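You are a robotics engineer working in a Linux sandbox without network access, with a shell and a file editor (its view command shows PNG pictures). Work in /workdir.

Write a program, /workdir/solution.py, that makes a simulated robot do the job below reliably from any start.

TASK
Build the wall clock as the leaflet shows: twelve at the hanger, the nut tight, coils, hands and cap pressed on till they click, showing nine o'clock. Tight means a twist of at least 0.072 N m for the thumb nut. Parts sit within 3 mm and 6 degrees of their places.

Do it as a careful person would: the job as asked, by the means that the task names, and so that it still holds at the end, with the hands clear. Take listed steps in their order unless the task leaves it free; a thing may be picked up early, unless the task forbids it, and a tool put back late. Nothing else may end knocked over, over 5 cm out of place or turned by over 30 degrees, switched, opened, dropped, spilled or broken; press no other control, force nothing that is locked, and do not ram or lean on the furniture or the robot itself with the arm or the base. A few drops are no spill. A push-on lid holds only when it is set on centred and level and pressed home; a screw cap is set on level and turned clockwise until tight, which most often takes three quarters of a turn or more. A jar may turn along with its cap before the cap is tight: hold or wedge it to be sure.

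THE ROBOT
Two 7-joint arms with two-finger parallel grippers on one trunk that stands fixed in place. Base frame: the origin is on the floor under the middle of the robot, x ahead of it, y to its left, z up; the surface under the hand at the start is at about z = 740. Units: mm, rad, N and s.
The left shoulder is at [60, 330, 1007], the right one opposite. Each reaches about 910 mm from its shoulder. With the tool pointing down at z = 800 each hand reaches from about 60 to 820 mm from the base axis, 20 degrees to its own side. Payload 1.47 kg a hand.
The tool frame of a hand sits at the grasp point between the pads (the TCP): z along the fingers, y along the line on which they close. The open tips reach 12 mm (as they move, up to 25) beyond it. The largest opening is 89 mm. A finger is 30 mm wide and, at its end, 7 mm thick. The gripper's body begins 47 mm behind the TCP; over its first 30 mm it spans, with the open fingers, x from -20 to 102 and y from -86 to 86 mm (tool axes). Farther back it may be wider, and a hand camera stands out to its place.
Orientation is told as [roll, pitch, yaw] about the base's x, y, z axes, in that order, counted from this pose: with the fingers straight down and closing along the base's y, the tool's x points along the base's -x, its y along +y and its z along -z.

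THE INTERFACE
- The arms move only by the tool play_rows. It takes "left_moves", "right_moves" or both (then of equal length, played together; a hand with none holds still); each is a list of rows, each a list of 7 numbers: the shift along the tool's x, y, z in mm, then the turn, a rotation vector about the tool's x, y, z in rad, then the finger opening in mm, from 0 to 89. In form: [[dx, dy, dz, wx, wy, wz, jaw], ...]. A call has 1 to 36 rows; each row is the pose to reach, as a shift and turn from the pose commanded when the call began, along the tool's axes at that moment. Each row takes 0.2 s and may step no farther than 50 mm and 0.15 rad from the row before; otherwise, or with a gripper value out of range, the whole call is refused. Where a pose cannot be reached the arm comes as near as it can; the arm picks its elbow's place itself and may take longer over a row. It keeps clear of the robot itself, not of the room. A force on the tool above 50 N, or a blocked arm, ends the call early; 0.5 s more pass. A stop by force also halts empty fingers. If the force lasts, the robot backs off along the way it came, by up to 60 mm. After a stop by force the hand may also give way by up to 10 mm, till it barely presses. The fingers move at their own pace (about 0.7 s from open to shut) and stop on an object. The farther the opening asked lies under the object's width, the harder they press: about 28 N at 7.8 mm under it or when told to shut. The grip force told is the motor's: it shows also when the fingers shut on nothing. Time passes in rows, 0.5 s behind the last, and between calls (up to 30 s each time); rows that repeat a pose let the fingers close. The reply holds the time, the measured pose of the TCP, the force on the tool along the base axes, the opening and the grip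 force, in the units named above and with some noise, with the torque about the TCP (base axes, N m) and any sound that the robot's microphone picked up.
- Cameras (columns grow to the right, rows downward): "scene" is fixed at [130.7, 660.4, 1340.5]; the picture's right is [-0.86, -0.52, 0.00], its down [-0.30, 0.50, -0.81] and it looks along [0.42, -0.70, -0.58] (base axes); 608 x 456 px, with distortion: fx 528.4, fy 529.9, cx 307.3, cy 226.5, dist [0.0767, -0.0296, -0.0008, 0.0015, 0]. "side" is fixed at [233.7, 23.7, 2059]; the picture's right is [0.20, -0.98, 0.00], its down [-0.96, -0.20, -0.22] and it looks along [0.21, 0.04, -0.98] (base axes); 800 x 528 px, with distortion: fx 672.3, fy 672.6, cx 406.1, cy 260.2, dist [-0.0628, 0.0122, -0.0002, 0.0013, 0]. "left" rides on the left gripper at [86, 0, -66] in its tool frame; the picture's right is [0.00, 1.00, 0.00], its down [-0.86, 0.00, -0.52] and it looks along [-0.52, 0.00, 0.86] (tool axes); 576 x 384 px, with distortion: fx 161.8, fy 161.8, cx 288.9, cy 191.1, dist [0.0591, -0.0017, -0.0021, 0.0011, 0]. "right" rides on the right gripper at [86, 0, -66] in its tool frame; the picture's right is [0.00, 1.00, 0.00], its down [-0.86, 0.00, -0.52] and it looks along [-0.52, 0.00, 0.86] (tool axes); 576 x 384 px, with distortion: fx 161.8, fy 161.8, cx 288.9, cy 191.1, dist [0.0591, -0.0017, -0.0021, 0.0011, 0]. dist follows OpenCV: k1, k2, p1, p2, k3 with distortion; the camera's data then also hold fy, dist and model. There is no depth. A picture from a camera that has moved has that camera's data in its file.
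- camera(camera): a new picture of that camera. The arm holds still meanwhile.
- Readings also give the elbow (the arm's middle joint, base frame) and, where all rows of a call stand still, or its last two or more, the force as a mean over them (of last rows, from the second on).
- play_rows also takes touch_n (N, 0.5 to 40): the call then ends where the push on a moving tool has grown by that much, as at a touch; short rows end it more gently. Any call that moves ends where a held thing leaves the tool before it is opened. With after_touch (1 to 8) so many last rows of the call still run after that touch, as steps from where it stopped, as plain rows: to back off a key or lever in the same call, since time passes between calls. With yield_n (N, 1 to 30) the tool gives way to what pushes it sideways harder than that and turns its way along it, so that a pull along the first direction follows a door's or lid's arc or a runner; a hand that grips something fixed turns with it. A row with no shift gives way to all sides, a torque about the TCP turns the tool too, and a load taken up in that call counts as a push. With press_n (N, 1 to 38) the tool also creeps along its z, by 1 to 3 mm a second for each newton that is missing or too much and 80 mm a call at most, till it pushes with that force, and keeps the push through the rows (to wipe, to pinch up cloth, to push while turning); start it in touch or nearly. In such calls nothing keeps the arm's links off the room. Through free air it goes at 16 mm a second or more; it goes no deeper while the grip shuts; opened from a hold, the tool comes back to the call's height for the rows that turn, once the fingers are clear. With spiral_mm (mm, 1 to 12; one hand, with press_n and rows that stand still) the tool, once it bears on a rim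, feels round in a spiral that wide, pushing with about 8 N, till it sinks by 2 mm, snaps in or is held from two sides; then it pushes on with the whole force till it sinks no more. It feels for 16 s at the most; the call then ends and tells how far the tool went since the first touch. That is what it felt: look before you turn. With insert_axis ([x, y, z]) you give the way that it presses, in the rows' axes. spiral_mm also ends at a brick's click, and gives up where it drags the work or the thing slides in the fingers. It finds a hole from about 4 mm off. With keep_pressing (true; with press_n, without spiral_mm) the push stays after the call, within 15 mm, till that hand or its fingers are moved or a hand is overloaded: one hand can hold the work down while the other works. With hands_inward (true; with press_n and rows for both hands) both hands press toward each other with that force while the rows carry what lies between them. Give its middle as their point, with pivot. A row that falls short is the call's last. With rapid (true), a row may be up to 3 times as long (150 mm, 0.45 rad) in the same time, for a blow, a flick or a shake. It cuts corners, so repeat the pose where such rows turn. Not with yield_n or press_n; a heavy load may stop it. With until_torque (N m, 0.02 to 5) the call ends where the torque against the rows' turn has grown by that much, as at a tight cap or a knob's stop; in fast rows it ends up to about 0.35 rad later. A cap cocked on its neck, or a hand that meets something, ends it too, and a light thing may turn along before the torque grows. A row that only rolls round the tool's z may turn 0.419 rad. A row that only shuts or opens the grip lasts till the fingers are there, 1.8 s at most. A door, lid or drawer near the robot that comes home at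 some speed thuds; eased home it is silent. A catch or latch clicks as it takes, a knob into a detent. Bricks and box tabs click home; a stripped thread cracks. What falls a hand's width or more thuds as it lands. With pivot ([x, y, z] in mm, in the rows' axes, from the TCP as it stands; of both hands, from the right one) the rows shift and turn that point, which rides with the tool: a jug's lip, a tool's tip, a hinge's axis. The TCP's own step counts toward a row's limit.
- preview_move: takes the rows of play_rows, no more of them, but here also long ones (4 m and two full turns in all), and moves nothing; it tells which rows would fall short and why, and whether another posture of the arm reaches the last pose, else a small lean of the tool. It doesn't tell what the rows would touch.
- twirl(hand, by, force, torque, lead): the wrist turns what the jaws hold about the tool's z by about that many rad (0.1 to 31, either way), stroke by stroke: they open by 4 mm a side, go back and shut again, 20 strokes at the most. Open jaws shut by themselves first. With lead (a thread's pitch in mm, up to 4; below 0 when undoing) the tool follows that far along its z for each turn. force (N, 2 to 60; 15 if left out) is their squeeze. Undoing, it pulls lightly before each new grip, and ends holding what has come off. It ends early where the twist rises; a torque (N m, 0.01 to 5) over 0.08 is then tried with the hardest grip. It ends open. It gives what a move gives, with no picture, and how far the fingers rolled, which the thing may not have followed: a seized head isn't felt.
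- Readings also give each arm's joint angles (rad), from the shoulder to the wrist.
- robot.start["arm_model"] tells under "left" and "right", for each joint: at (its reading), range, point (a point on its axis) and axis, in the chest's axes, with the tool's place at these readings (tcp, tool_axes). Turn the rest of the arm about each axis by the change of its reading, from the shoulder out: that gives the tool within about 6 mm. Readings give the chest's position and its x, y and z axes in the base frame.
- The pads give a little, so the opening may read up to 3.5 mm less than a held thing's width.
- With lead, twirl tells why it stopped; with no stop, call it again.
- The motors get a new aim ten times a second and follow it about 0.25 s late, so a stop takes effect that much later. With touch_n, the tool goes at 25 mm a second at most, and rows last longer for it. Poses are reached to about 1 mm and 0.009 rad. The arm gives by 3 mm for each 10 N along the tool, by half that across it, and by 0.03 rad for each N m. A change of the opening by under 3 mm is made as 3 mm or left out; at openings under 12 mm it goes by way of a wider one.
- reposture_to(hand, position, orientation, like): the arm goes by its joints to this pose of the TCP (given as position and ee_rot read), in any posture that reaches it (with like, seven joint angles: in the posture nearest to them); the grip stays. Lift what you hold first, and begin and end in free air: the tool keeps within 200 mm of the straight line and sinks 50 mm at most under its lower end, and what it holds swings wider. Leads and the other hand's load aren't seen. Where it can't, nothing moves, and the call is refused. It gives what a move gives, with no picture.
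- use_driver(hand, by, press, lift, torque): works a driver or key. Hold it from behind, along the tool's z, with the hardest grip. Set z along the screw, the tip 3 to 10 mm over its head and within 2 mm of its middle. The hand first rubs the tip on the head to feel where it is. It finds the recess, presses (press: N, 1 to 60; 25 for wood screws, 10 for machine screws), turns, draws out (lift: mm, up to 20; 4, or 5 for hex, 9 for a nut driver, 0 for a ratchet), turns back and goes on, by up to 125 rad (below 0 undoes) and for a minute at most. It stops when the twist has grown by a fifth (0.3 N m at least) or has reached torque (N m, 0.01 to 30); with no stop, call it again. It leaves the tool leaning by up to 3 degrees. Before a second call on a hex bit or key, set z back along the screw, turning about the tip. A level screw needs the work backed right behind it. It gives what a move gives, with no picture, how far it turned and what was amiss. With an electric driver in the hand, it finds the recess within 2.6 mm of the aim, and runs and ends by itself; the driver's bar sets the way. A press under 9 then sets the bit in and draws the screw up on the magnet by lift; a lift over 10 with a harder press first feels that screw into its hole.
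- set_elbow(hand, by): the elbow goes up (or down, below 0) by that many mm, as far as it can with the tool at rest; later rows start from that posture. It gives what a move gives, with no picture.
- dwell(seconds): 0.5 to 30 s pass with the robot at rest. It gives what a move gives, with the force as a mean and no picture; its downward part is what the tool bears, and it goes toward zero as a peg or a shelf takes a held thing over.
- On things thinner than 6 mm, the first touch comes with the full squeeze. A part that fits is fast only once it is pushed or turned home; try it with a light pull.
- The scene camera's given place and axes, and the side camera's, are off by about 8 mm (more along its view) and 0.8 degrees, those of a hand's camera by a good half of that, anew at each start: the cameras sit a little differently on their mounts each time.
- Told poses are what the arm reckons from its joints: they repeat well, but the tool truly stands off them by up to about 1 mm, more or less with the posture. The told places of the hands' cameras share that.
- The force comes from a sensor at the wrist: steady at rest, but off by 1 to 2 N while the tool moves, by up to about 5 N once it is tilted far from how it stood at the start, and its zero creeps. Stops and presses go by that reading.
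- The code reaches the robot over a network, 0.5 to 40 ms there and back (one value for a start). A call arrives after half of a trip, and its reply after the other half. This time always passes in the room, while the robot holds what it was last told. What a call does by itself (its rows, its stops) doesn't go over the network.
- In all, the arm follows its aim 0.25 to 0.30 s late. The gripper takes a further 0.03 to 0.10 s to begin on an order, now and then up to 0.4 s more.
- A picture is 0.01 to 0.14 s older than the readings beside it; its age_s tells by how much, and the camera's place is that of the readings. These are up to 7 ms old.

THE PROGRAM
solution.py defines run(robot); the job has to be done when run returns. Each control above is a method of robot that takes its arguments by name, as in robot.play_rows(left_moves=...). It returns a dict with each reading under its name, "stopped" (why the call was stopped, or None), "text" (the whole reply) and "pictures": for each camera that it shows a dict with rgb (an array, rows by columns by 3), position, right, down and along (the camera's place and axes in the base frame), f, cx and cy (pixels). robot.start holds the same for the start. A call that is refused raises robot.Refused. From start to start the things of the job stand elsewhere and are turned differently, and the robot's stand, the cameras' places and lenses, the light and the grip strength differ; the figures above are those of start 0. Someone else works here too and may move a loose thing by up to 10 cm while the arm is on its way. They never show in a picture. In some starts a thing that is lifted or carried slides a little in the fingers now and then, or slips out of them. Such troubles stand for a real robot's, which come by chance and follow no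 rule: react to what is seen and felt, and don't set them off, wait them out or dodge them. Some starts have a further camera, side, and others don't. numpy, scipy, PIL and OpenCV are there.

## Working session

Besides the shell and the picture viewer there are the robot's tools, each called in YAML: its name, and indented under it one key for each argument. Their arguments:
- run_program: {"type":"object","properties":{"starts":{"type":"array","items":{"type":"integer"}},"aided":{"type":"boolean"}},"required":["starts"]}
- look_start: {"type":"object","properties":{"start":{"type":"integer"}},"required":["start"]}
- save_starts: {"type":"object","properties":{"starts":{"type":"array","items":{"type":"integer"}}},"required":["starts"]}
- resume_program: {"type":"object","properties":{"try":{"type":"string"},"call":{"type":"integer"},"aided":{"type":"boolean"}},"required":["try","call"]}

Start 0 reads:
t: 0.0
left_position: [448.8, 113.2, 1010.9]
left_ee_rot: [0.0, 0.0, 0.0]
left_force: [0.0, 0.0, 0.0]
left_ft_torque: [0.0, 0.0, 0.0]
left_gripper_width: 88.9
left_gripper_force: 0.0
left_joint angles: [0.471, -0.106, 0.035, 2.032, 0.003, 1.216, -2.635]
left_elbow: [78.0, 318.9, 1304.0]
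right_position: [483.1, -274.8, 1016.5]
right_ee_rot: [0.0, 0.0, 0.0]
right_force: [0.0, 0.0, 0.0]
right_ft_torque: [0.0, 0.0, 0.0]
right_gripper_width: 88.9
right_gripper_force: 0.0
right_joint angles: [1.716, -0.817, -1.173, 2.028, -0.738, 1.522, -2.402]
right_elbow: [137.1, -519.8, 1222.9]
chest position: [-0.1, 0.1, 1007.1]
chest axes: [[1.0, 0.0004, 0.0], [-0.0004, 1.0, 0.0], [0.0, 0.0, 1.0]]
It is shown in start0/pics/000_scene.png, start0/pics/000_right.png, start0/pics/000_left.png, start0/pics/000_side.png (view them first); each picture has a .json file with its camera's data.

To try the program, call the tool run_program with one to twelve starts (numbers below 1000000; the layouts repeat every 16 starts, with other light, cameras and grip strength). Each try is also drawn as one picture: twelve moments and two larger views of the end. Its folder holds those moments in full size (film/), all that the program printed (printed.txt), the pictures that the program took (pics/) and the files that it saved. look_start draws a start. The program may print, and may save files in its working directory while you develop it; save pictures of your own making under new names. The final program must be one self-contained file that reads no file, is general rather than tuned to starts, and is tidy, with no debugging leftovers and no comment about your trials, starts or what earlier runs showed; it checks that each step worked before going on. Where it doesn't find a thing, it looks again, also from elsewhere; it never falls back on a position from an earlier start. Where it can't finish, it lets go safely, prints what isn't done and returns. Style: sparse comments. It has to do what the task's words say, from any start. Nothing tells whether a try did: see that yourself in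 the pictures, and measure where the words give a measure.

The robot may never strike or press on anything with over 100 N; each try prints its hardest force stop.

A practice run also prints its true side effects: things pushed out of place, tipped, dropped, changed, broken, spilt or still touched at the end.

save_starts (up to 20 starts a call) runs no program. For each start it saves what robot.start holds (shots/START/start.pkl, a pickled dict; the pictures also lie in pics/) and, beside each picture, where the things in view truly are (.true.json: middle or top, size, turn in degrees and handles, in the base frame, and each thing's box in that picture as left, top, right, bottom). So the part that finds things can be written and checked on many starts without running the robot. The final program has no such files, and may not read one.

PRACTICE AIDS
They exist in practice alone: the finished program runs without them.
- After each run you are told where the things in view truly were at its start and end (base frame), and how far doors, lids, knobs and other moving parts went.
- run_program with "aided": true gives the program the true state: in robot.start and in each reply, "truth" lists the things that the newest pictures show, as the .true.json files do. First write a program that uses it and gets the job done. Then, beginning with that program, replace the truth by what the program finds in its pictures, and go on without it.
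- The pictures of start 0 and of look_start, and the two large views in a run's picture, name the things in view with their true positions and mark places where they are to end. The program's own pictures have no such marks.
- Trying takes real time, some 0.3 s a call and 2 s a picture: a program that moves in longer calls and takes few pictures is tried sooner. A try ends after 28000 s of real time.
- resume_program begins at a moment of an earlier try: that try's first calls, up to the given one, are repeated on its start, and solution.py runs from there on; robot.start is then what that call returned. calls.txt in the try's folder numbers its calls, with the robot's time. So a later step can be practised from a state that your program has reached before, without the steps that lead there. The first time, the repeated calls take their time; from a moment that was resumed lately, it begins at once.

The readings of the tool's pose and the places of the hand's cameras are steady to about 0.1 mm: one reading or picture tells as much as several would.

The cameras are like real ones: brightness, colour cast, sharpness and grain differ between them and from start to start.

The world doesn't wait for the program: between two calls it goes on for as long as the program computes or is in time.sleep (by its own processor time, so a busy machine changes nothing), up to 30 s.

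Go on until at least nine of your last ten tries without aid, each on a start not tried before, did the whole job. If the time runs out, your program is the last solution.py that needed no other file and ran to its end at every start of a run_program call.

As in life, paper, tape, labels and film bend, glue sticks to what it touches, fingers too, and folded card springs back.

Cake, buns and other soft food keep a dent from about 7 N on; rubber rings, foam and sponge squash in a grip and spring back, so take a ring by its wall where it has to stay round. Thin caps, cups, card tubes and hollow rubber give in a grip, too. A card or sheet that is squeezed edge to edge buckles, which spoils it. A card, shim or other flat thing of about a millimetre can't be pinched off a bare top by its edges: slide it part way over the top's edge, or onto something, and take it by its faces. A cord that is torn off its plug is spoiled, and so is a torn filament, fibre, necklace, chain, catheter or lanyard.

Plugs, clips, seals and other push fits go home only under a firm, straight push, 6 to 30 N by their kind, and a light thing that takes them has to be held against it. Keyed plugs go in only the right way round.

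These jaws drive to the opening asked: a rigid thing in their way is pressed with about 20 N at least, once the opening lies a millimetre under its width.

```bash
cd /workdir; ls -laR . | head -50; cat start0/pics/*.json; nproc; free -g; python3 -c "import cv2, numpy, scipy, sys; print(cv2.__version__, numpy.__version__, scipy.__version__, sys.version)"
```

```text
.:
total 16
drwxr-xr-x  4 agent agent 4096 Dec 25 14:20 .
drwxr-xr-x 22 root  root  4096 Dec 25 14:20 ..
drwxr-xr-x  2 agent agent 4096 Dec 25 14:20 pics
drwxr-xr-x  3 agent agent 4096 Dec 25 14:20 start0

./pics:
total 8
drwxr-xr-x 2 agent agent 4096 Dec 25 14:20 .
drwxr-xr-x 4 agent agent 4096 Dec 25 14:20 ..

./start0:
total 12
drwxr-xr-x 3 agent agent 4096 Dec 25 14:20 .
drwxr-xr-x 4 agent agent 4096 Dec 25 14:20 ..
drwxr-xr-x 2 agent agent 4096 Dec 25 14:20 pics

./start0/pics:
total 1600
drwxr-xr-x 2 agent agent   4096 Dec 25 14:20 .
drwxr-xr-x 3 agent agent   4096 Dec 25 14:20 ..
-rw-r--r-- 1 agent agent    274 Jan  1  1970 000_left.json
-rw-r--r-- 1 agent agent 282464 Jan  1  1970 000_left.png
-rw-r--r-- 1 agent agent    275 Jan  1  1970 000_right.json
-rw-r--r-- 1 agent agent 325723 Jan  1  1970 000_right.png
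-rw-r--r-- 1 agent agent    273 Jan  1  1970 000_scene.json
-rw-r--r-- 1 agent agent 387173 Jan  1  1970 000_scene.png
-rw-r--r-- 1 agent agent    273 Jan  1  1970 000_side.json
-rw-r--r-- 1 agent agent 612416 Jan  1  1970 000_side.png
{"position": [361.0, 113.9, 1077.4], "right": [-0.0008, 1.0, -0.0018], "down": [0.8559, 0.0017, 0.5172], "along": [0.5172, -0.0011, -0.8559], "f": 161.8, "cx": 288.9, "cy": 191.1, "fy": 161.8, "dist": [0.0591, -0.0017, -0.0021, 0.0011, 0], "model": "radial", "age_s": 0.079}{"position": [396.1, -274.3, 1083.1], "right": [-0.0003, 1.0, -0.0017], "down": [0.8558, 0.0011, 0.5172], "along": [0.5172, -0.0014, -0.8558], "f": 161.8, "cx": 288.9, "cy": 191.1, "fy": 161.8, "dist": [0.0591, -0.0017, -0.0021, 0.0011, 0], "model": "radial", "age_s": 0.078}{"position": [130.7, 660.4, 1340.5], "right": [-0.8572, -0.515, 0.0], "down": [-0.3013, 0.5015, -0.811], "along": [0.4177, -0.6952, -0.585], "f": 528.4, "cx": 307.3, "cy": 226.5, "fy": 529.9, "dist": [0.0767, -0.0296, -0.0008, 0.0015, 0], "model": "radial", "age_s": 0.076}{"position": [233.7, 23.7, 2059.0], "right": [0.2045, -0.9789, 0.0], "down": [-0.9554, -0.1995, -0.2178], "along": [0.2132, 0.0445, -0.976], "f": 672.3, "cx": 406.1, "cy": 260.2, "fy": 672.6, "dist": [-0.0628, 0.0122, -0.0002, 0.0013, 0], "model": "radial", "age_s": 0.069}2
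               total        used        free      shared  buff/cache   available
Mem:               3           0           3           0           0           3
Swap:              0           0           0
4.12.0 2.3.5 1.16.1 3.13.15 (main, Aug  5 2026, 12:25:43) [GCC 15.3.0]
```

View /workdir/start0/pics/000_scene.png

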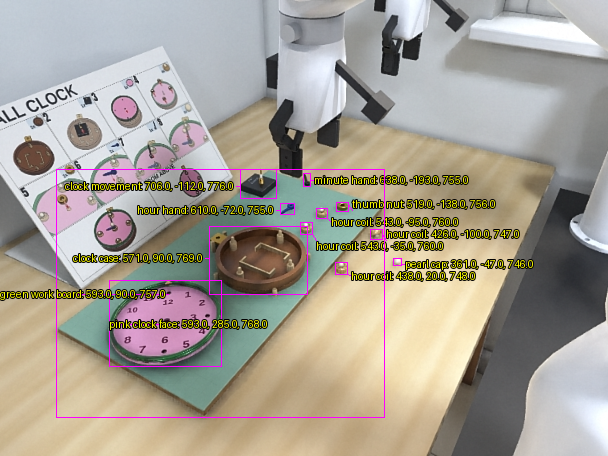

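View /workdir/start0/pics/000_side.png

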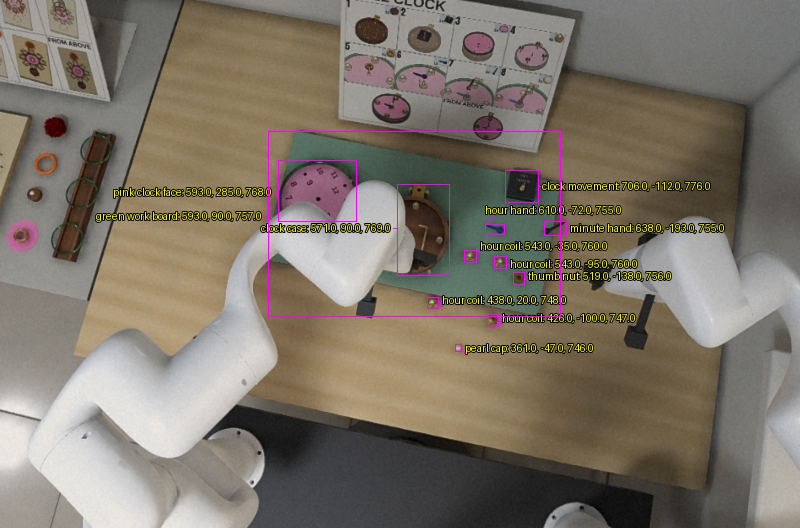

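View /workdir/start0/pics/000_left.png

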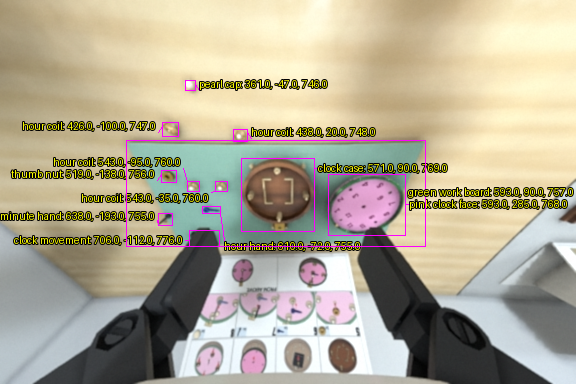

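View /workdir/start0/pics/000_right.png

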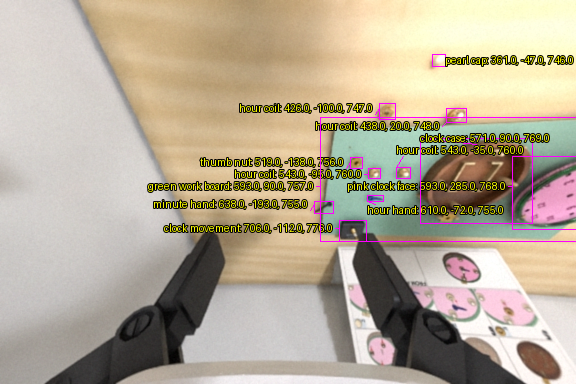

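save_starts:
  starts: [0,1,2,3,4,5,6,7,8,9,10,11,12,13,14,15]

```text
shots/0: start.pkl, pics/000_scene.true.json, pics/000_right.true.json, pics/000_left.true.json, pics/000_side.true.json
shots/1: start.pkl, pics/000_scene.true.json, pics/000_right.true.json, pics/000_left.true.json, pics/000_side.true.json
shots/2: start.pkl, pics/000_scene.true.json, pics/000_right.true.json, pics/000_left.true.json, pics/000_side.true.json
shots/3: start.pkl, pics/000_scene.true.json, pics/000_right.true.json, pics/000_left.true.json, pics/000_side.true.json
shots/4: start.pkl, pics/000_scene.true.json, pics/000_right.true.json, pics/000_left.true.json, pics/000_side.true.json
shots/5: start.pkl, pics/000_scene.true.json, pics/000_right.true.json, pics/000_left.true.json, pics/000_side.true.json
shots/6: start.pkl, pics/000_scene.true.json, pics/000_right.true.json, pics/000_left.true.json, pics/000_side.true.json
shots/7: start.pkl, pics/000_scene.true.json, pics/000_right.true.json, pics/000_left.true.json, pics/000_side.true.json
shots/8: start.pkl, pics/000_scene.true.json, pics/000_right.true.json, pics/000_left.true.json, pics/000_side.true.json
shots/9: start.pkl, pics/000_scene.true.json, pics/000_right.true.json, pics/000_left.true.json, pics/000_side.true.json
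shots/10: start.pkl, pics/000_scene.true.json, pics/000_right.true.json, pics/000_left.true.json, pics/000_side.true.json
shots/11: start.pkl, pics/000_scene.true.json, pics/000_right.true.json, pics/000_left.true.json, pics/000_side.true.json
shots/12: start.pkl, pics/000_scene.true.json, pics/000_right.true.json, pics/000_left.true.json, pics/000_side.true.json
shots/13: start.pkl, pics/000_scene.true.json, pics/000_right.true.json, pics/000_left.true.json, pics/000_side.true.json
shots/14: start.pkl, pics/000_scene.true.json, pics/000_right.true.json, pics/000_left.true.json, pics/000_side.true.json
shots/15: start.pkl, pics/000_scene.true.json, pics/000_right.true.json, pics/000_left.true.json, pics/000_side.true.json
```

```bash
cd /workdir; ls shots/0/pics shots/1/pics; cat shots/0/pics/000_scene.true.json; echo; python3 -c "
import pickle
d=pickle.load(open('shots/0/start.pkl','rb'))
for k,v in d.items():
    if k=='pictures':
        for c,p in v.items(): print(c,{a:(b.shape if a=='rgb' else b) for a,b in p.items()})
    else: print(k,repr(v))
"
```

```text
shots/0/pics:
000_left.json
000_left.png
000_left.true.json
000_right.json
000_right.png
000_right.true.json
000_scene.json
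000_scene.png
000_scene.true.json
000_side.json
000_side.png
000_side.true.json

shots/1/pics:
000_left.json
000_left.png
000_left.true.json
000_right.json
000_right.png
000_right.true.json
000_scene.json
000_scene.png
000_scene.true.json
000_side.json
000_side.png
000_side.true.json
{"time_s": 0.0, "things": [{"name": "clock movement", "centre": [706.0, -112.0, 776.0], "size": [56.0, 56.0, 49.0], "yaw": 91.0, "tilt": 0, "foot_top_z": [752.0, 801.0], "box": [240, 169, 276, 198]}, {"name": "pink clock face", "centre": [593.0, 285.0, 768.0], "size": [160.0, 160.0, 13.0], "yaw": -140.0, "tilt": 0, "foot_top_z": [762.0, 775.0], "box": [109, 280, 221, 366]}, {"name": "hour coil", "centre": [438.0, 20.0, 748.0], "size": [22.0, 22.0, 16.0], "yaw": -64.0, "tilt": 0, "foot_top_z": [740.0, 756.0], "box": [335, 262, 347, 274]}, {"name": "hour coil", "centre": [426.0, -100.0, 747.0], "size": [22.0, 22.0, 16.0], "yaw": -155.0, "tilt": 139, "foot_top_z": [732.0, 763.0], "box": [370, 229, 382, 239]}, {"name": "hour coil", "centre": [543.0, -35.0, 760.0], "size": [22.0, 22.0, 16.0], "yaw": -90.0, "tilt": 0, "foot_top_z": [752.0, 768.0], "box": [300, 222, 312, 234]}, {"name": "hour coil", "centre": [543.0, -95.0, 760.0], "size": [22.0, 22.0, 16.0], "yaw": -90.0, "tilt": 0, "foot_top_z": [752.0, 768.0], "box": [316, 208, 327, 218]}, {"name": "thumb nut", "centre": [519.0, -138.0, 756.0], "size": [22.0, 21.0, 8.0], "yaw": 101.0, "tilt": 0, "foot_top_z": [752.0, 760.0], "box": [336, 202, 348, 211]}, {"name": "hour hand", "centre": [610.0, -72.0, 755.0], "size": [39.0, 14.0, 7.0], "yaw": -98.0, "tilt": 0, "foot_top_z": [752.0, 759.0], "box": [280, 203, 294, 214]}, {"name": "minute hand", "centre": [638.0, -193.0, 755.0], "size": [12.0, 52.0, 7.0], "yaw": -141.0, "tilt": 0, "foot_top_z": [752.0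, 759.0], "box": [303, 173, 310, 186]}, {"name": "pearl cap", "centre": [361.0, -47.0, 746.0], "size": [13.0, 13.0, 11.0], "yaw": -148.0, "tilt": 0, "foot_top_z": [740.0, 751.0], "box": [393, 258, 401, 265]}, {"name": "clock case", "centre": [571.0, 90.0, 769.0], "size": [156.0, 182.0, 34.0], "yaw": -90.0, "tilt": 0, "foot_top_z": [752.0, 786.0], "box": [209, 226, 307, 294]}, {"name": "green work board", "centre": [593.0, 90.0, 757.0], "size": [560.0, 280.0, 35.0], "yaw": -90.0, "tilt": 0, "foot_top_z": [740.0, 775.0], "box": [56, 169, 384, 417]}]}
stopped None
text 't: 0.0\nleft_position: [448.8, 113.2, 1010.9]\nleft_ee_rot: [0.0, 0.0, 0.0]\nleft_force: [0.0, 0.0, 0.0]\nleft_ft_torque: [0.0, 0.0, 0.0]\nleft_gripper_width: 88.9\nleft_gripper_force: 0.0\nleft_joint angles: [0.471, -0.106, 0.035, 2.032, 0.003, 1.216, -2.635]\nleft_elbow: [78.0, 318.9, 1304.0]\nright_position: [483.1, -274.8, 1016.5]\nright_ee_rot: [0.0, 0.0, 0.0]\nright_force: [0.0, 0.0, 0.0]\nright_ft_torque: [0.0, 0.0, 0.0]\nright_gripper_width: 88.9\nright_gripper_force: 0.0\nright_joint angles: [1.716, -0.817, -1.173, 2.028, -0.738, 1.522, -2.402]\nright_elbow: [137.1, -519.8, 1222.9]\nchest position: [-0.1, 0.1, 1007.1]\nchest axes: [[1.0, 0.0004, 0.0], [-0.0004, 1.0, 0.0], [0.0, 0.0, 1.0]]'
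t 0.0
left_position [448.8, 113.2, 1010.9]
left_ee_rot [0.0, 0.0, 0.0]
left_force [0.0, 0.0, 0.0]
left_ft_torque [0.0, 0.0, 0.0]
left_gripper_width 88.9
left_gripper_force 0.0
left_joint angles [0.471, -0.106, 0.035, 2.032, 0.003, 1.216, -2.635]
left_elbow [78.0, 318.9, 1304.0]
right_position [483.1, -274.8, 1016.5]
right_ee_rot [0.0, 0.0, 0.0]
right_force [0.0, 0.0, 0.0]
right_ft_torque [0.0, 0.0, 0.0]
right_gripper_width 88.9
right_gripper_force 0.0
right_joint angles [1.716, -0.817, -1.173, 2.028, -0.738, 1.522, -2.402]
right_elbow [137.1, -519.8, 1222.9]
chest position [-0.1, 0.1, 1007.1]
chest axes [[1.0, 0.0004, 0.0], [-0.0004, 1.0, 0.0], [0.0, 0.0, 1.0]]
scene {'position': array([ 130.7,  660.4, 1340.5]), 'right': array([-0.8572, -0.515 ,  0.    ]), 'down': array([-0.3013,  0.5015, -0.811 ]), 'along': array([ 0.4177, -0.6952, -0.585 ]), 'f': 528.4, 'cx': 307.3, 'cy': 226.5, 'fy': 529.9, 'dist': array([ 0.0767, -0.0296, -0.0008,  0.0015,  0.    ]), 'model': 'radial', 'age_s': 0.076, 'rgb': (456, 608, 3)}
right {'position': array([ 396.1, -274.3, 1083.1]), 'right': array([-3.0e-04,  1.0e+00, -1.7e-03]), 'down': array([0.8558, 0.0011, 0.5172]), 'along': array([ 0.5172, -0.0014, -0.8558]), 'f': 161.8, 'cx': 288.9, 'cy': 191.1, 'fy': 161.8, 'dist': array([ 0.0591, -0.0017, -0.0021,  0.0011,  0.    ]), 'model': 'radial', 'age_s': 0.078, 'rgb': (384, 576, 3)}
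left {'position': array([ 361. ,  113.9, 1077.4]), 'right': array([-8.0e-04,  1.0e+00, -1.8e-03]), 'down': array([0.8559, 0.0017, 0.5172]), 'along': array([ 0.5172, -0.0011, -0.8559]), 'f': 161.8, 'cx': 288.9, 'cy': 191.1, 'fy': 161.8, 'dist': array([ 0.0591, -0.0017, -0.0021,  0.0011,  0.    ]), 'model': 'radial', 'age_s': 0.079, 'rgb': (384, 576, 3)}
side {'position': array([ 233.7,   23.7, 2059. ]), 'right': array([ 0.2045, -0.9789,  0.    ]), 'down': array([-0.9554, -0.1995, -0.2178]), 'along': array([ 0.2132,  0.0445, -0.976 ]), 'f': 672.3, 'cx': 406.1, 'cy': 260.2, 'fy': 672.6, 'dist': array([-0.0628,  0.0122, -0.0002,  0.0013,  0.    ]), 'model': 'radial', 'age_s': 0.069, 'rgb': (528, 800, 3)}
arm_model {'left': {'at': [0.47176, -0.10681, 0.03508, 2.03174, 0.00401, 1.21632, -2.63597], 'range': [[-3.05433, 3.05433], [-2.02458, 2.05949], [-3.05433, 3.05433], [-0.05236, 3.15905], [-3.05433, 3.05433], [-1.65806, 3.10669], [-3.05433, 3.05433]], 'point': [[60.0, 330.0, 0.0], [60.0, 330.0, 0.0], [32.2, 344.2, 291.3], [77.8, 318.8, 296.9], [382.3, 150.0, 250.8], [382.3, 150.0, 250.8], [448.8, 113.2, 153.8]], 'axis': [[0.0, 0.0, -1.0], [0.4545, 0.8908, 0.0], [0.0949, -0.0484, -0.9943], [0.4853, 0.8743, 0.0037], [-0.8207, 0.454, 0.3469], [0.4841, 0.875, 0.0], [-0.0002, 0.0001, 1.0]], 'slides': [False, False, False, False, False, False, False], 'tcp': [448.8, 113.2, 4.0], 'tool_axes': [[-1.0, -0.0003, -0.0002], [-0.0003, 1.0, -0.0001], [0.0002, -0.0001, -1.0]]}, 'right': {'at': [1.71636, -0.81629, -1.17286, 2.0272, -0.73775, 1.52193, -2.4014], 'range': [[-3.05433, 3.05433], [-2.02458, 2.05949], [-3.05433, 3.05433], [-0.05236, 3.15905], [-3.05433, 3.05433], [-1.65806, 3.10669], [-3.05433, 3.05433]], 'point': [[60.0, -330.0, 0.0], [60.0, -330.0, 0.0], [91.0, -541.2, 200.7], [136.8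, -520.4, 215.5], [426.7, -326.3, 256.2], [426.7, -326.3, 256.2], [482.8, -275.1, 159.2]], 'axis': [[0.0, 0.0, 1.0], [-0.9894, -0.1451, 0.0], [0.1057, -0.7209, 0.685], [-0.475, 0.5686, 0.6716], [0.7376, 0.6735, -0.0485], [-0.6743, 0.7385, -0.0002], [0.0003, 0.0001, -1.0]], 'slides': [False, False, False, False, False, False, False], 'tcp': [482.9, -275.1, 9.4], 'tool_axes': [[-1.0, 0.0001, -0.0003], [0.0001, 1.0, 0.0001], [0.0003, 0.0001, -1.0]]}}
```

```bash
cd /workdir; mkdir -p v; cat > tools.py <<'E'
import cv2, numpy as np, pickle, json
def montage(ims, cols, path, size=None):
    if size: ims=[cv2.resize(i,size,interpolation=cv2.INTER_AREA) for i in ims]
    h=max(i.shape[0] for i in ims); w=max(i.shape[1] for i in ims)
    rows=(len(ims)+cols-1)//cols
    o=np.zeros((rows*h,cols*w,3),np.uint8)
    for k,i in enumerate(ims):
        o[(k//cols)*h:(k//cols)*h+i.shape[0],(k%cols)*w:(k%cols)*w+i.shape[1]]=i
    cv2.imwrite(path,o)
E
python3 -c "
from tools import *
montage([cv2.imread(f'shots/{s}/pics/000_scene.png') for s in range(16)],4,'v/all_scene.png',(500,375))
for s in range(16):
    d=pickle.load(open(f'shots/{s}/start.pkl','rb'))
    print('---',s,list(d['pictures']),d['left_position'],d['right_position'],d['pictures']['scene']['position'], d['pictures']['left']['f'],d['pictures']['left']['rgb'].shape)
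    seen={}
    import glob
    for f in glob.glob(f'shots/{s}/pics/*.true.json'):
        for t in json.load(open(f))['things']:
            seen[(t['name'],tuple(t['centre']))]=t
    for k,t in sorted(seen.items()):
        print('   ',t['name'],t['centre'],t['size'],t['yaw'],t['tilt'],t['foot_top_z'])
"
```

```text
--- 0 ['scene', 'right', 'left', 'side'] [448.8, 113.2, 1010.9] [483.1, -274.8, 1016.5] [ 130.7  660.4 1340.5] 161.8 (384, 576, 3)
    clock case [571.0, 90.0, 769.0] [156.0, 182.0, 34.0] -90.0 0 [752.0, 786.0]
    clock movement [706.0, -112.0, 776.0] [56.0, 56.0, 49.0] 91.0 0 [752.0, 801.0]
    green work board [593.0, 90.0, 757.0] [560.0, 280.0, 35.0] -90.0 0 [740.0, 775.0]
    hour coil [426.0, -100.0, 747.0] [22.0, 22.0, 16.0] -155.0 139 [732.0, 763.0]
    hour coil [438.0, 20.0, 748.0] [22.0, 22.0, 16.0] -64.0 0 [740.0, 756.0]
    hour coil [543.0, -95.0, 760.0] [22.0, 22.0, 16.0] -90.0 0 [752.0, 768.0]
    hour coil [543.0, -35.0, 760.0] [22.0, 22.0, 16.0] -90.0 0 [752.0, 768.0]
    hour hand [610.0, -72.0, 755.0] [39.0, 14.0, 7.0] -98.0 0 [752.0, 759.0]
    minute hand [638.0, -193.0, 755.0] [12.0, 52.0, 7.0] -141.0 0 [752.0, 759.0]
    pearl cap [361.0, -47.0, 746.0] [13.0, 13.0, 11.0] -148.0 0 [740.0, 751.0]
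    pink clock face [593.0, 285.0, 768.0] [160.0, 160.0, 13.0] -140.0 0 [762.0, 775.0]
    thumb nut [519.0, -138.0, 756.0] [22.0, 21.0, 8.0] 101.0 0 [752.0, 760.0]
--- 1 ['scene', 'right', 'left', 'side'] [431.8, 168.3, 1028.6] [413.2, -209.0, 1041.1] [  82.5  751.7 1323.4] 161.8 (384, 576, 3)
    clock case [571.0, 140.0, 769.0] [156.0, 182.0, 34.0] -90.0 0 [752.0, 786.0]
    clock movement [664.0, -41.0, 776.0] [56.0, 56.0, 49.0] -80.0 0 [752.0, 801.0]
    green work board [593.0, 140.0, 757.0] [560.0, 280.0, 35.0] -90.0 0 [740.0, 775.0]
    hour coil [407.0, -21.0, 748.0] [22.0, 22.0, 16.0] -117.0 0 [740.0, 756.0]
    hour coil [431.0, 25.0, 748.0] [22.0, 22.0, 16.0] 21.0 0 [740.0, 756.0]
    hour coil [535.0, 25.0, 760.0] [22.0, 22.0, 16.0] -141.0 0 [752.0, 768.0]
    hour coil [543.0, -45.0, 760.0] [22.0, 22.0, 16.0] -90.0 0 [752.0, 768.0]
    hour hand [587.0, -19.0, 755.0] [39.0, 14.0, 7.0] 127.0 0 [752.0, 759.0]
    minute hand [674.0, -149.0, 751.0] [12.0, 52.0, 7.0] -51.0 20 [739.0, 763.0]
    pearl cap [455.0, -81.0, 758.0] [13.0, 13.0, 11.0] 63.0 0 [752.0, 763.0]
    pink clock face [593.0, 335.0, 768.0] [160.0, 160.0, 13.0] -140.0 0 [762.0, 775.0]
    thumb nut [504.0, -164.0, 744.0] [22.0, 21.0, 8.0] -23.0 180 [740.0, 748.0]
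--- 2 ['scene', 'right', 'left', 'side'] [452.3, 97.7, 1031.2] [460.4, -237.0, 1017.0] [ 702.5 -394.8 1531.6] 161.8 (384, 576, 3)
    clock case [571.0, 90.0, 769.0] [156.0, 182.0, 34.0] -90.0 0 [752.0, 786.0]
    clock movement [707.0, -38.0, 776.0] [56.0, 56.0, 49.0] 69.0 0 [752.0, 801.0]
    green work board [593.0, 90.0, 757.0] [560.0, 280.0, 35.0] -90.0 0 [740.0, 775.0]
    hour coil [458.0, -90.0, 760.0] [22.0, 22.0, 16.0] 149.0 0 [752.0, 768.0]
    hour coil [488.0, -35.0, 760.0] [22.0, 22.0, 16.0] -90.0 0 [752.0, 768.0]
    hour coil [543.0, -95.0, 760.0] [22.0, 22.0, 16.0] -90.0 0 [752.0, 768.0]
    hour coil [543.0, -35.0, 760.0] [22.0, 22.0, 16.0] -90.0 0 [752.0, 768.0]
    hour hand [669.0, -134.0, 755.0] [39.0, 14.0, 7.0] 19.0 0 [752.0, 759.0]
    minute hand [587.0, -193.0, 754.0] [12.0, 52.0, 7.0] -15.0 27 [739.0, 769.0]
    pearl cap [441.0, -169.0, 746.0] [13.0, 13.0, 11.0] 109.0 132 [735.0, 756.0]
    pink clock face [593.0, 285.0, 768.0] [160.0, 160.0, 13.0] -140.0 0 [762.0, 775.0]
    thumb nut [543.0, -155.0, 756.0] [22.0, 21.0, 8.0] -90.0 0 [752.0, 760.0]
--- 3 ['scene', 'right', 'left', 'side'] [410.7, 213.6, 1035.9] [436.5, -153.1, 1034.4] [ 420.8  808.6 1423.2] 161.8 (384, 576, 3)
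    clock case [671.0, 140.0, 769.0] [156.0, 182.0, 34.0] -90.0 0 [752.0, 786.0]
    clock movement [817.0, 176.0, 776.0] [56.0, 56.0, 49.0] -86.0 0 [752.0, 801.0]
    green work board [693.0, 140.0, 757.0] [560.0, 280.0, 35.0] -90.0 0 [740.0, 775.0]
    hour coil [525.0, 58.0, 748.0] [22.0, 22.0, 16.0] 79.0 0 [740.0, 756.0]
    hour coil [532.0, -9.0, 747.0] [22.0, 22.0, 16.0] -73.0 139 [732.0, 763.0]
    hour coil [632.0, 11.0, 760.0] [22.0, 22.0, 16.0] -135.0 0 [752.0, 768.0]
    hour coil [643.0, -45.0, 760.0] [22.0, 22.0, 16.0] -90.0 0 [752.0, 768.0]
    hour hand [697.0, -7.0, 755.0] [39.0, 14.0, 7.0] -92.0 0 [752.0, 759.0]
    minute hand [741.0, -123.0, 755.0] [12.0, 52.0, 7.0] -68.0 0 [752.0, 759.0]
    pearl cap [427.0, -25.0, 746.0] [13.0, 13.0, 11.0] 21.0 0 [740.0, 751.0]
    pink clock face [693.0, 335.0, 768.0] [160.0, 160.0, 13.0] -140.0 0 [762.0, 775.0]
    thumb nut [643.0, -105.0, 756.0] [22.0, 21.0, 8.0] -90.0 0 [752.0, 760.0]
--- 4 ['scene', 'right', 'left', 'side'] [437.5, 150.9, 1029.4] [421.0, -191.0, 1081.2] [ 336.5 -485.  1459.4] 161.8 (384, 576, 3)
    clock case [571.0, 140.0, 769.0] [156.0, 182.0, 34.0] -90.0 0 [752.0, 786.0]
    clock movement [714.0, -14.0, 776.0] [56.0, 56.0, 49.0] -5.0 0 [752.0, 801.0]
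    green work board [593.0, 140.0, 757.0] [560.0, 280.0, 35.0] -90.0 0 [740.0, 775.0]
    hour coil [409.0, -71.0, 748.0] [22.0, 22.0, 16.0] -153.0 0 [740.0, 756.0]
    hour coil [420.0, -5.0, 748.0] [22.0, 22.0, 16.0] -25.0 0 [740.0, 756.0]
    hour coil [543.0, -45.0, 760.0] [22.0, 22.0, 16.0] -90.0 0 [752.0, 768.0]
    hour coil [543.0, 15.0, 760.0] [22.0, 22.0, 16.0] -90.0 0 [752.0, 768.0]
    hour hand [610.0, -22.0, 755.0] [39.0, 14.0, 7.0] -98.0 0 [752.0, 759.0]
    minute hand [665.0, -101.0, 755.0] [12.0, 52.0, 7.0] -43.0 0 [752.0, 759.0]
    pearl cap [523.0, -155.0, 746.0] [13.0, 13.0, 11.0] 96.0 92 [738.0, 755.0]
    pink clock face [593.0, 335.0, 768.0] [160.0, 160.0, 13.0] -140.0 0 [762.0, 775.0]
    thumb nut [543.0, -105.0, 756.0] [22.0, 21.0, 8.0] -90.0 0 [752.0, 760.0]
--- 5 ['scene', 'right', 'left', 'side'] [419.7, 194.9, 1010.9] [426.0, -179.7, 1079.1] [ 304.2  821.1 1348.7] 161.8 (384, 576, 3)
    clock case [621.0, 140.0, 769.0] [156.0, 182.0, 34.0] -90.0 0 [752.0, 786.0]
    clock movement [760.0, -33.0, 776.0] [56.0, 56.0, 49.0] 41.0 0 [752.0, 801.0]
    green work board [643.0, 140.0, 757.0] [560.0, 280.0, 35.0] -90.0 0 [740.0, 775.0]
    hour coil [470.0, 106.0, 748.0] [22.0, 22.0, 16.0] 8.0 0 [740.0, 756.0]
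    hour coil [473.0, -34.0, 748.0] [22.0, 22.0, 16.0] 92.0 0 [740.0, 756.0]
    hour coil [561.0, -37.0, 760.0] [22.0, 22.0, 16.0] -33.0 0 [752.0, 768.0]
    hour coil [593.0, 15.0, 760.0] [22.0, 22.0, 16.0] -90.0 0 [752.0, 768.0]
    hour hand [660.0, -22.0, 755.0] [39.0, 14.0, 7.0] -98.0 0 [752.0, 759.0]
    minute hand [660.0, -93.0, 755.0] [12.0, 52.0, 7.0] 50.0 0 [752.0, 759.0]
    pearl cap [507.0, -99.0, 758.0] [13.0, 13.0, 11.0] 28.0 0 [752.0, 763.0]
    pink clock face [643.0, 335.0, 768.0] [160.0, 160.0, 13.0] -140.0 0 [762.0, 775.0]
    thumb nut [593.0, -105.0, 756.0] [22.0, 21.0, 8.0] -90.0 0 [752.0, 760.0]
--- 6 ['scene', 'right', 'left', 'side'] [408.8, 216.8, 1092.5] [471.9, -249.9, 1019.4] [ 110.5  681.6 1331.2] 161.8 (384, 576, 3)
    clock case [621.0, 140.0, 769.0] [156.0, 182.0, 34.0] -90.0 0 [752.0, 786.0]
    clock movement [717.0, -24.0, 776.0] [56.0, 56.0, 49.0] 174.0 0 [752.0, 801.0]
    green work board [643.0, 140.0, 757.0] [560.0, 280.0, 35.0] -90.0 0 [740.0, 775.0]
    hour coil [478.0, 85.0, 748.0] [22.0, 22.0, 16.0] 75.0 0 [740.0, 756.0]
    hour coil [517.0, -16.0, 760.0] [22.0, 22.0, 16.0] 160.0 0 [752.0, 768.0]
    hour coil [563.0, 20.0, 760.0] [22.0, 22.0, 16.0] 180.0 0 [752.0, 768.0]
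    hour coil [593.0, -45.0, 760.0] [22.0, 22.0, 16.0] -90.0 0 [752.0, 768.0]
    hour hand [660.0, -23.0, 755.0] [39.0, 14.0, 7.0] -98.0 0 [752.0, 759.0]
    minute hand [636.0, -101.0, 755.0] [12.0, 52.0, 7.0] -149.0 0 [752.0, 759.0]
    pearl cap [552.0, -164.0, 746.0] [13.0, 13.0, 11.0] -73.0 67 [736.0, 756.0]
    pink clock face [643.0, 335.0, 768.0] [160.0, 160.0, 13.0] -140.0 0 [762.0, 775.0]
    thumb nut [593.0, -105.0, 756.0] [22.0, 21.0, 8.0] -90.0 0 [752.0, 760.0]
--- 7 ['scene', 'right', 'left', 'side'] [459.9, 216.6, 1046.5] [415.4, -203.9, 1077.5] [ 380.7  774.  1397.4] 161.8 (384, 576, 3)
    clock case [621.0, 140.0, 769.0] [156.0, 182.0, 34.0] -90.0 0 [752.0, 786.0]
    clock movement [765.0, 51.0, 776.0] [56.0, 56.0, 49.0] 176.0 0 [752.0, 801.0]
    green work board [643.0, 140.0, 757.0] [560.0, 280.0, 35.0] -90.0 0 [740.0, 775.0]
    hour coil [476.0, -33.0, 748.0] [22.0, 22.0, 16.0] -98.0 0 [740.0, 756.0]
    hour coil [490.0, 94.0, 752.0] [22.0, 22.0, 16.0] 118.0 32 [738.0, 767.0]
    hour coil [574.0, 31.0, 760.0] [22.0, 22.0, 16.0] 173.0 0 [752.0, 768.0]
    hour coil [584.0, -11.0, 760.0] [22.0, 22.0, 16.0] -67.0 0 [752.0, 768.0]
    hour hand [632.0, -32.0, 755.0] [39.0, 14.0, 7.0] -172.0 0 [752.0, 759.0]
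    minute hand [642.0, -106.0, 755.0] [12.0, 52.0, 7.0] -41.0 0 [752.0, 759.0]
    pearl cap [380.0, -70.0, 746.0] [13.0, 13.0, 11.0] 10.0 0 [740.0, 751.0]
    pink clock face [643.0, 335.0, 768.0] [160.0, 160.0, 13.0] -140.0 0 [762.0, 775.0]
    thumb nut [584.0, -130.0, 756.0] [22.0, 21.0, 8.0] 29.0 0 [752.0, 760.0]
--- 8 ['scene', 'right', 'left', 'side'] [425.5, 182.1, 1009.3] [432.0, -163.6, 1039.0] [ 371.9 -494.8 1418.2] 161.8 (384, 576, 3)
    clock case [621.0, 140.0, 769.0] [156.0, 182.0, 34.0] -90.0 0 [752.0, 786.0]
    clock movement [733.0, 7.0, 776.0] [56.0, 56.0, 49.0] 12.0 0 [752.0, 801.0]
    green work board [643.0, 140.0, 757.0] [560.0, 280.0, 35.0] -90.0 0 [740.0, 775.0]
    hour coil [514.0, 9.0, 760.0] [22.0, 22.0, 16.0] -94.0 0 [752.0, 768.0]
    hour coil [548.0, -71.0, 760.0] [22.0, 22.0, 16.0] 31.0 0 [752.0, 768.0]
    hour coil [593.0, -45.0, 760.0] [22.0, 22.0, 16.0] -90.0 0 [752.0, 768.0]
    hour coil [593.0, 15.0, 760.0] [22.0, 22.0, 16.0] -90.0 0 [752.0, 768.0]
    hour hand [631.0, -29.0, 755.0] [39.0, 14.0, 7.0] 94.0 0 [752.0, 759.0]
    minute hand [738.0, -104.0, 755.0] [12.0, 52.0, 7.0] -60.0 0 [752.0, 759.0]
    pearl cap [599.0, -179.0, 746.0] [13.0, 13.0, 11.0] -72.0 0 [740.0, 751.0]
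    pink clock face [643.0, 335.0, 768.0] [160.0, 160.0, 13.0] -140.0 0 [762.0, 775.0]
    thumb nut [593.0, -105.0, 756.0] [22.0, 21.0, 8.0] -90.0 0 [752.0, 760.0]
--- 9 ['scene', 'right', 'left', 'side'] [441.1, 141.4, 995.6] [397.4, -237.4, 1079.0] [ 106.1  691.8 1319.4] 161.8 (384, 576, 3)
    clock case [571.0, 90.0, 769.0] [156.0, 182.0, 34.0] -90.0 0 [752.0, 786.0]
    clock movement [680.0, -79.0, 776.0] [56.0, 56.0, 49.0] 113.0 0 [752.0, 801.0]
    green work board [593.0, 90.0, 757.0] [560.0, 280.0, 35.0] -90.0 0 [740.0, 775.0]
    hour coil [390.0, -83.0, 748.0] [22.0, 22.0, 16.0] -65.0 0 [740.0, 756.0]
    hour coil [436.0, -15.0, 748.0] [22.0, 22.0, 16.0] -81.0 0 [740.0, 756.0]
    hour coil [506.0, -17.0, 760.0] [22.0, 22.0, 16.0] -4.0 0 [752.0, 768.0]
    hour coil [543.0, -95.0, 760.0] [22.0, 22.0, 16.0] -90.0 0 [752.0, 768.0]
    hour hand [610.0, -72.0, 755.0] [39.0, 14.0, 7.0] -98.0 0 [752.0, 759.0]
    minute hand [633.0, -153.0, 755.0] [12.0, 52.0, 7.0] -84.0 0 [752.0, 759.0]
    pearl cap [331.0, -87.0, 746.0] [13.0, 13.0, 11.0] -83.0 0 [740.0, 751.0]
    pink clock face [593.0, 285.0, 768.0] [160.0, 160.0, 13.0] -140.0 0 [762.0, 775.0]
    thumb nut [523.0, -160.0, 756.0] [22.0, 21.0, 8.0] 123.0 0 [752.0, 760.0]
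--- 10 ['scene', 'right', 'left', 'side'] [415.5, 204.1, 1070.5] [439.4, -145.9, 1030.2] [ 367.4  825.8 1375.1] 161.8 (384, 576, 3)
    clock case [621.0, 140.0, 769.0] [156.0, 182.0, 34.0] -90.0 0 [752.0, 786.0]
    clock movement [763.0, 160.0, 776.0] [56.0, 56.0, 49.0] 24.0 0 [752.0, 801.0]
    green work board [643.0, 140.0, 757.0] [560.0, 280.0, 35.0] -90.0 0 [740.0, 775.0]
    hour coil [483.0, -9.0, 748.0] [22.0, 22.0, 16.0] 17.0 0 [740.0, 756.0]
    hour coil [520.0, -52.0, 760.0] [22.0, 22.0, 16.0] 154.0 0 [752.0, 768.0]
    hour coil [564.0, -40.0, 760.0] [22.0, 22.0, 16.0] 110.0 0 [752.0, 768.0]
    hour coil [593.0, 15.0, 760.0] [22.0, 22.0, 16.0] -90.0 0 [752.0, 768.0]
    hour hand [656.0, -41.0, 755.0] [39.0, 14.0, 7.0] -41.0 0 [752.0, 759.0]
    minute hand [686.0, -126.0, 755.0] [12.0, 52.0, 7.0] -96.0 0 [752.0, 759.0]
    pearl cap [356.0, -45.0, 746.0] [13.0, 13.0, 11.0] -52.0 0 [740.0, 751.0]
    pink clock face [643.0, 335.0, 768.0] [160.0, 160.0, 13.0] -140.0 0 [762.0, 775.0]
    thumb nut [548.0, -137.0, 756.0] [22.0, 21.0, 8.0] -118.0 0 [752.0, 760.0]
--- 11 ['scene', 'right', 'left', 'side'] [449.1, 111.1, 1040.0] [432.7, -267.0, 1048.5] [ 467.6  749.5 1369.2] 161.8 (384, 576, 3)
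    clock case [621.0, 40.0, 769.0] [156.0, 182.0, 34.0] -90.0 0 [752.0, 786.0]
    clock movement [754.0, -119.0, 776.0] [56.0, 56.0, 49.0] 29.0 0 [752.0, 801.0]
    green work board [643.0, 40.0, 757.0] [560.0, 280.0, 35.0] -90.0 0 [740.0, 775.0]
    hour coil [473.0, -2.0, 748.0] [22.0, 22.0, 16.0] -100.0 0 [740.0, 756.0]
    hour coil [541.0, -106.0, 760.0] [22.0, 22.0, 16.0] -50.0 0 [752.0, 768.0]
    hour coil [593.0, -145.0, 760.0] [22.0, 22.0, 16.0] -90.0 0 [752.0, 768.0]
    hour coil [593.0, -85.0, 760.0] [22.0, 22.0, 16.0] -90.0 0 [752.0, 768.0]
    hour hand [655.0, -127.0, 755.0] [39.0, 14.0, 7.0] 68.0 0 [752.0, 759.0]
    minute hand [617.0, -190.0, 755.0] [12.0, 52.0, 7.0] 110.0 0 [752.0, 759.0]
    pearl cap [470.0, -195.0, 746.0] [13.0, 13.0, 11.0] 88.0 155 [737.0, 755.0]
    pink clock face [643.0, 235.0, 768.0] [160.0, 160.0, 13.0] -140.0 0 [762.0, 775.0]
    thumb nut [561.0, -216.0, 756.0] [22.0, 21.0, 8.0] 151.0 0 [752.0, 760.0]
--- 12 ['scene', 'right', 'left', 'side'] [377.2, 106.6, 1071.6] [397.6, -237.2, 1076.0] [ 192.8  558.1 1516. ] 161.8 (384, 576, 3)
    clock case [621.0, 90.0, 769.0] [156.0, 182.0, 34.0] -90.0 0 [752.0, 786.0]
    clock movement [775.0, 119.0, 776.0] [56.0, 56.0, 49.0] -2.0 0 [752.0, 801.0]
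    green work board [643.0, 90.0, 757.0] [560.0, 280.0, 35.0] -90.0 0 [740.0, 775.0]
    hour coil [504.0, -93.0, 760.0] [22.0, 22.0, 16.0] -172.0 0 [752.0, 768.0]
    hour coil [509.0, -17.0, 760.0] [22.0, 22.0, 16.0] -67.0 0 [752.0, 768.0]
    hour coil [574.0, -15.0, 760.0] [22.0, 22.0, 16.0] -100.0 0 [752.0, 768.0]
    hour coil [593.0, -95.0, 760.0] [22.0, 22.0, 16.0] -90.0 0 [752.0, 768.0]
    hour hand [638.0, -103.0, 755.0] [39.0, 14.0, 7.0] 77.0 0 [752.0, 759.0]
    minute hand [752.0, -169.0, 755.0] [12.0, 52.0, 7.0] -6.0 0 [752.0, 759.0]
    pearl cap [554.0, -148.0, 758.0] [13.0, 13.0, 11.0] 115.0 0 [752.0, 763.0]
    pink clock face [643.0, 285.0, 768.0] [160.0, 160.0, 13.0] -140.0 0 [762.0, 775.0]
    thumb nut [576.0, -183.0, 756.0] [22.0, 21.0, 8.0] -27.0 0 [752.0, 760.0]
--- 13 ['scene', 'right', 'left', 'side'] [370.0, 128.1, 1091.8] [524.3, -222.0, 996.1] [ 287.7  618.2 1558.3] 161.8 (384, 576, 3)
    clock case [571.0, 140.0, 769.0] [156.0, 182.0, 34.0] -90.0 0 [752.0, 786.0]
    clock movement [719.0, 104.0, 776.0] [56.0, 56.0, 49.0] -16.0 0 [752.0, 801.0]
    green work board [593.0, 140.0, 757.0] [560.0, 280.0, 35.0] -90.0 0 [740.0, 775.0]
    hour coil [395.0, 30.0, 748.0] [22.0, 22.0, 16.0] 113.0 0 [740.0, 756.0]
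    hour coil [440.0, -67.0, 753.0] [22.0, 22.0, 16.0] -89.0 35 [740.0, 766.0]
    hour coil [543.0, -45.0, 760.0] [22.0, 22.0, 16.0] -90.0 0 [752.0, 768.0]
    hour coil [543.0, 15.0, 760.0] [22.0, 22.0, 16.0] -90.0 0 [752.0, 768.0]
    hour hand [588.0, -7.0, 755.0] [39.0, 14.0, 7.0] -135.0 0 [752.0, 759.0]
    minute hand [663.0, -96.0, 755.0] [12.0, 52.0, 7.0] -159.0 0 [752.0, 759.0]
    pearl cap [476.0, -154.0, 746.0] [13.0, 13.0, 11.0] -106.0 0 [740.0, 751.0]
    pink clock face [593.0, 335.0, 768.0] [160.0, 160.0, 13.0] -140.0 0 [762.0, 775.0]
    thumb nut [543.0, -105.0, 756.0] [22.0, 21.0, 8.0] -90.0 0 [752.0, 760.0]
--- 14 ['scene', 'right', 'left', 'side'] [431.9, 165.1, 1066.6] [407.7, -218.6, 1090.6] [  62.4  655.9 1337. ] 161.8 (384, 576, 3)
    clock case [621.0, 140.0, 769.0] [156.0, 182.0, 34.0] -90.0 0 [752.0, 786.0]
    clock movement [772.0, -14.0, 776.0] [56.0, 56.0, 49.0] -9.0 0 [752.0, 801.0]
    green work board [643.0, 140.0, 757.0] [560.0, 280.0, 35.0] -90.0 0 [740.0, 775.0]
    hour coil [538.0, 15.0, 760.0] [22.0, 22.0, 16.0] -90.0 0 [752.0, 768.0]
    hour coil [552.0, -33.0, 760.0] [22.0, 22.0, 16.0] 8.0 0 [752.0, 768.0]
    hour coil [593.0, -45.0, 760.0] [22.0, 22.0, 16.0] -90.0 0 [752.0, 768.0]
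    hour coil [593.0, 15.0, 760.0] [22.0, 22.0, 16.0] -90.0 0 [752.0, 768.0]
    hour hand [711.0, -50.0, 755.0] [39.0, 14.0, 7.0] 70.0 0 [752.0, 759.0]
    minute hand [669.0, -148.0, 752.0] [12.0, 52.0, 7.0] 26.0 23 [739.0, 766.0]
    pearl cap [490.0, -112.0, 746.0] [13.0, 13.0, 11.0] -67.0 0 [740.0, 751.0]
    pink clock face [643.0, 335.0, 768.0] [160.0, 160.0, 13.0] -140.0 0 [762.0, 775.0]
    thumb nut [577.0, -85.0, 756.0] [22.0, 21.0, 8.0] -77.0 0 [752.0, 760.0]
--- 15 ['scene', 'right', 'left', 'side'] [477.4, 130.0, 1057.3] [427.7, -175.0, 1025.6] [ 238.3  721.7 1444.5] 161.8 (384, 576, 3)
    clock case [571.0, 140.0, 769.0] [156.0, 182.0, 34.0] -90.0 0 [752.0, 786.0]
    clock movement [656.0, -66.0, 776.0] [56.0, 56.0, 49.0] 106.0 0 [752.0, 801.0]
    green work board [593.0, 140.0, 757.0] [560.0, 280.0, 35.0] -90.0 0 [740.0, 775.0]
    hour coil [458.0, -27.0, 760.0] [22.0, 22.0, 16.0] 101.0 0 [752.0, 768.0]
    hour coil [488.0, 15.0, 760.0] [22.0, 22.0, 16.0] -90.0 0 [752.0, 768.0]
    hour coil [513.0, -45.0, 760.0] [22.0, 22.0, 16.0] -120.0 0 [752.0, 768.0]
    hour coil [543.0, 15.0, 760.0] [22.0, 22.0, 16.0] -90.0 0 [752.0, 768.0]
    hour hand [587.0, -31.0, 755.0] [39.0, 14.0, 7.0] -48.0 0 [752.0, 759.0]
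    minute hand [665.0, -147.0, 745.0] [12.0, 52.0, 7.0] -98.0 56 [736.0, 754.0]
    pearl cap [465.0, -81.0, 758.0] [13.0, 13.0, 11.0] -56.0 0 [752.0, 763.0]
    pink clock face [593.0, 335.0, 768.0] [160.0, 160.0, 13.0] -140.0 0 [762.0, 775.0]
    thumb nut [543.0, -105.0, 756.0] [22.0, 21.0, 8.0] -90.0 0 [752.0, 760.0]
```

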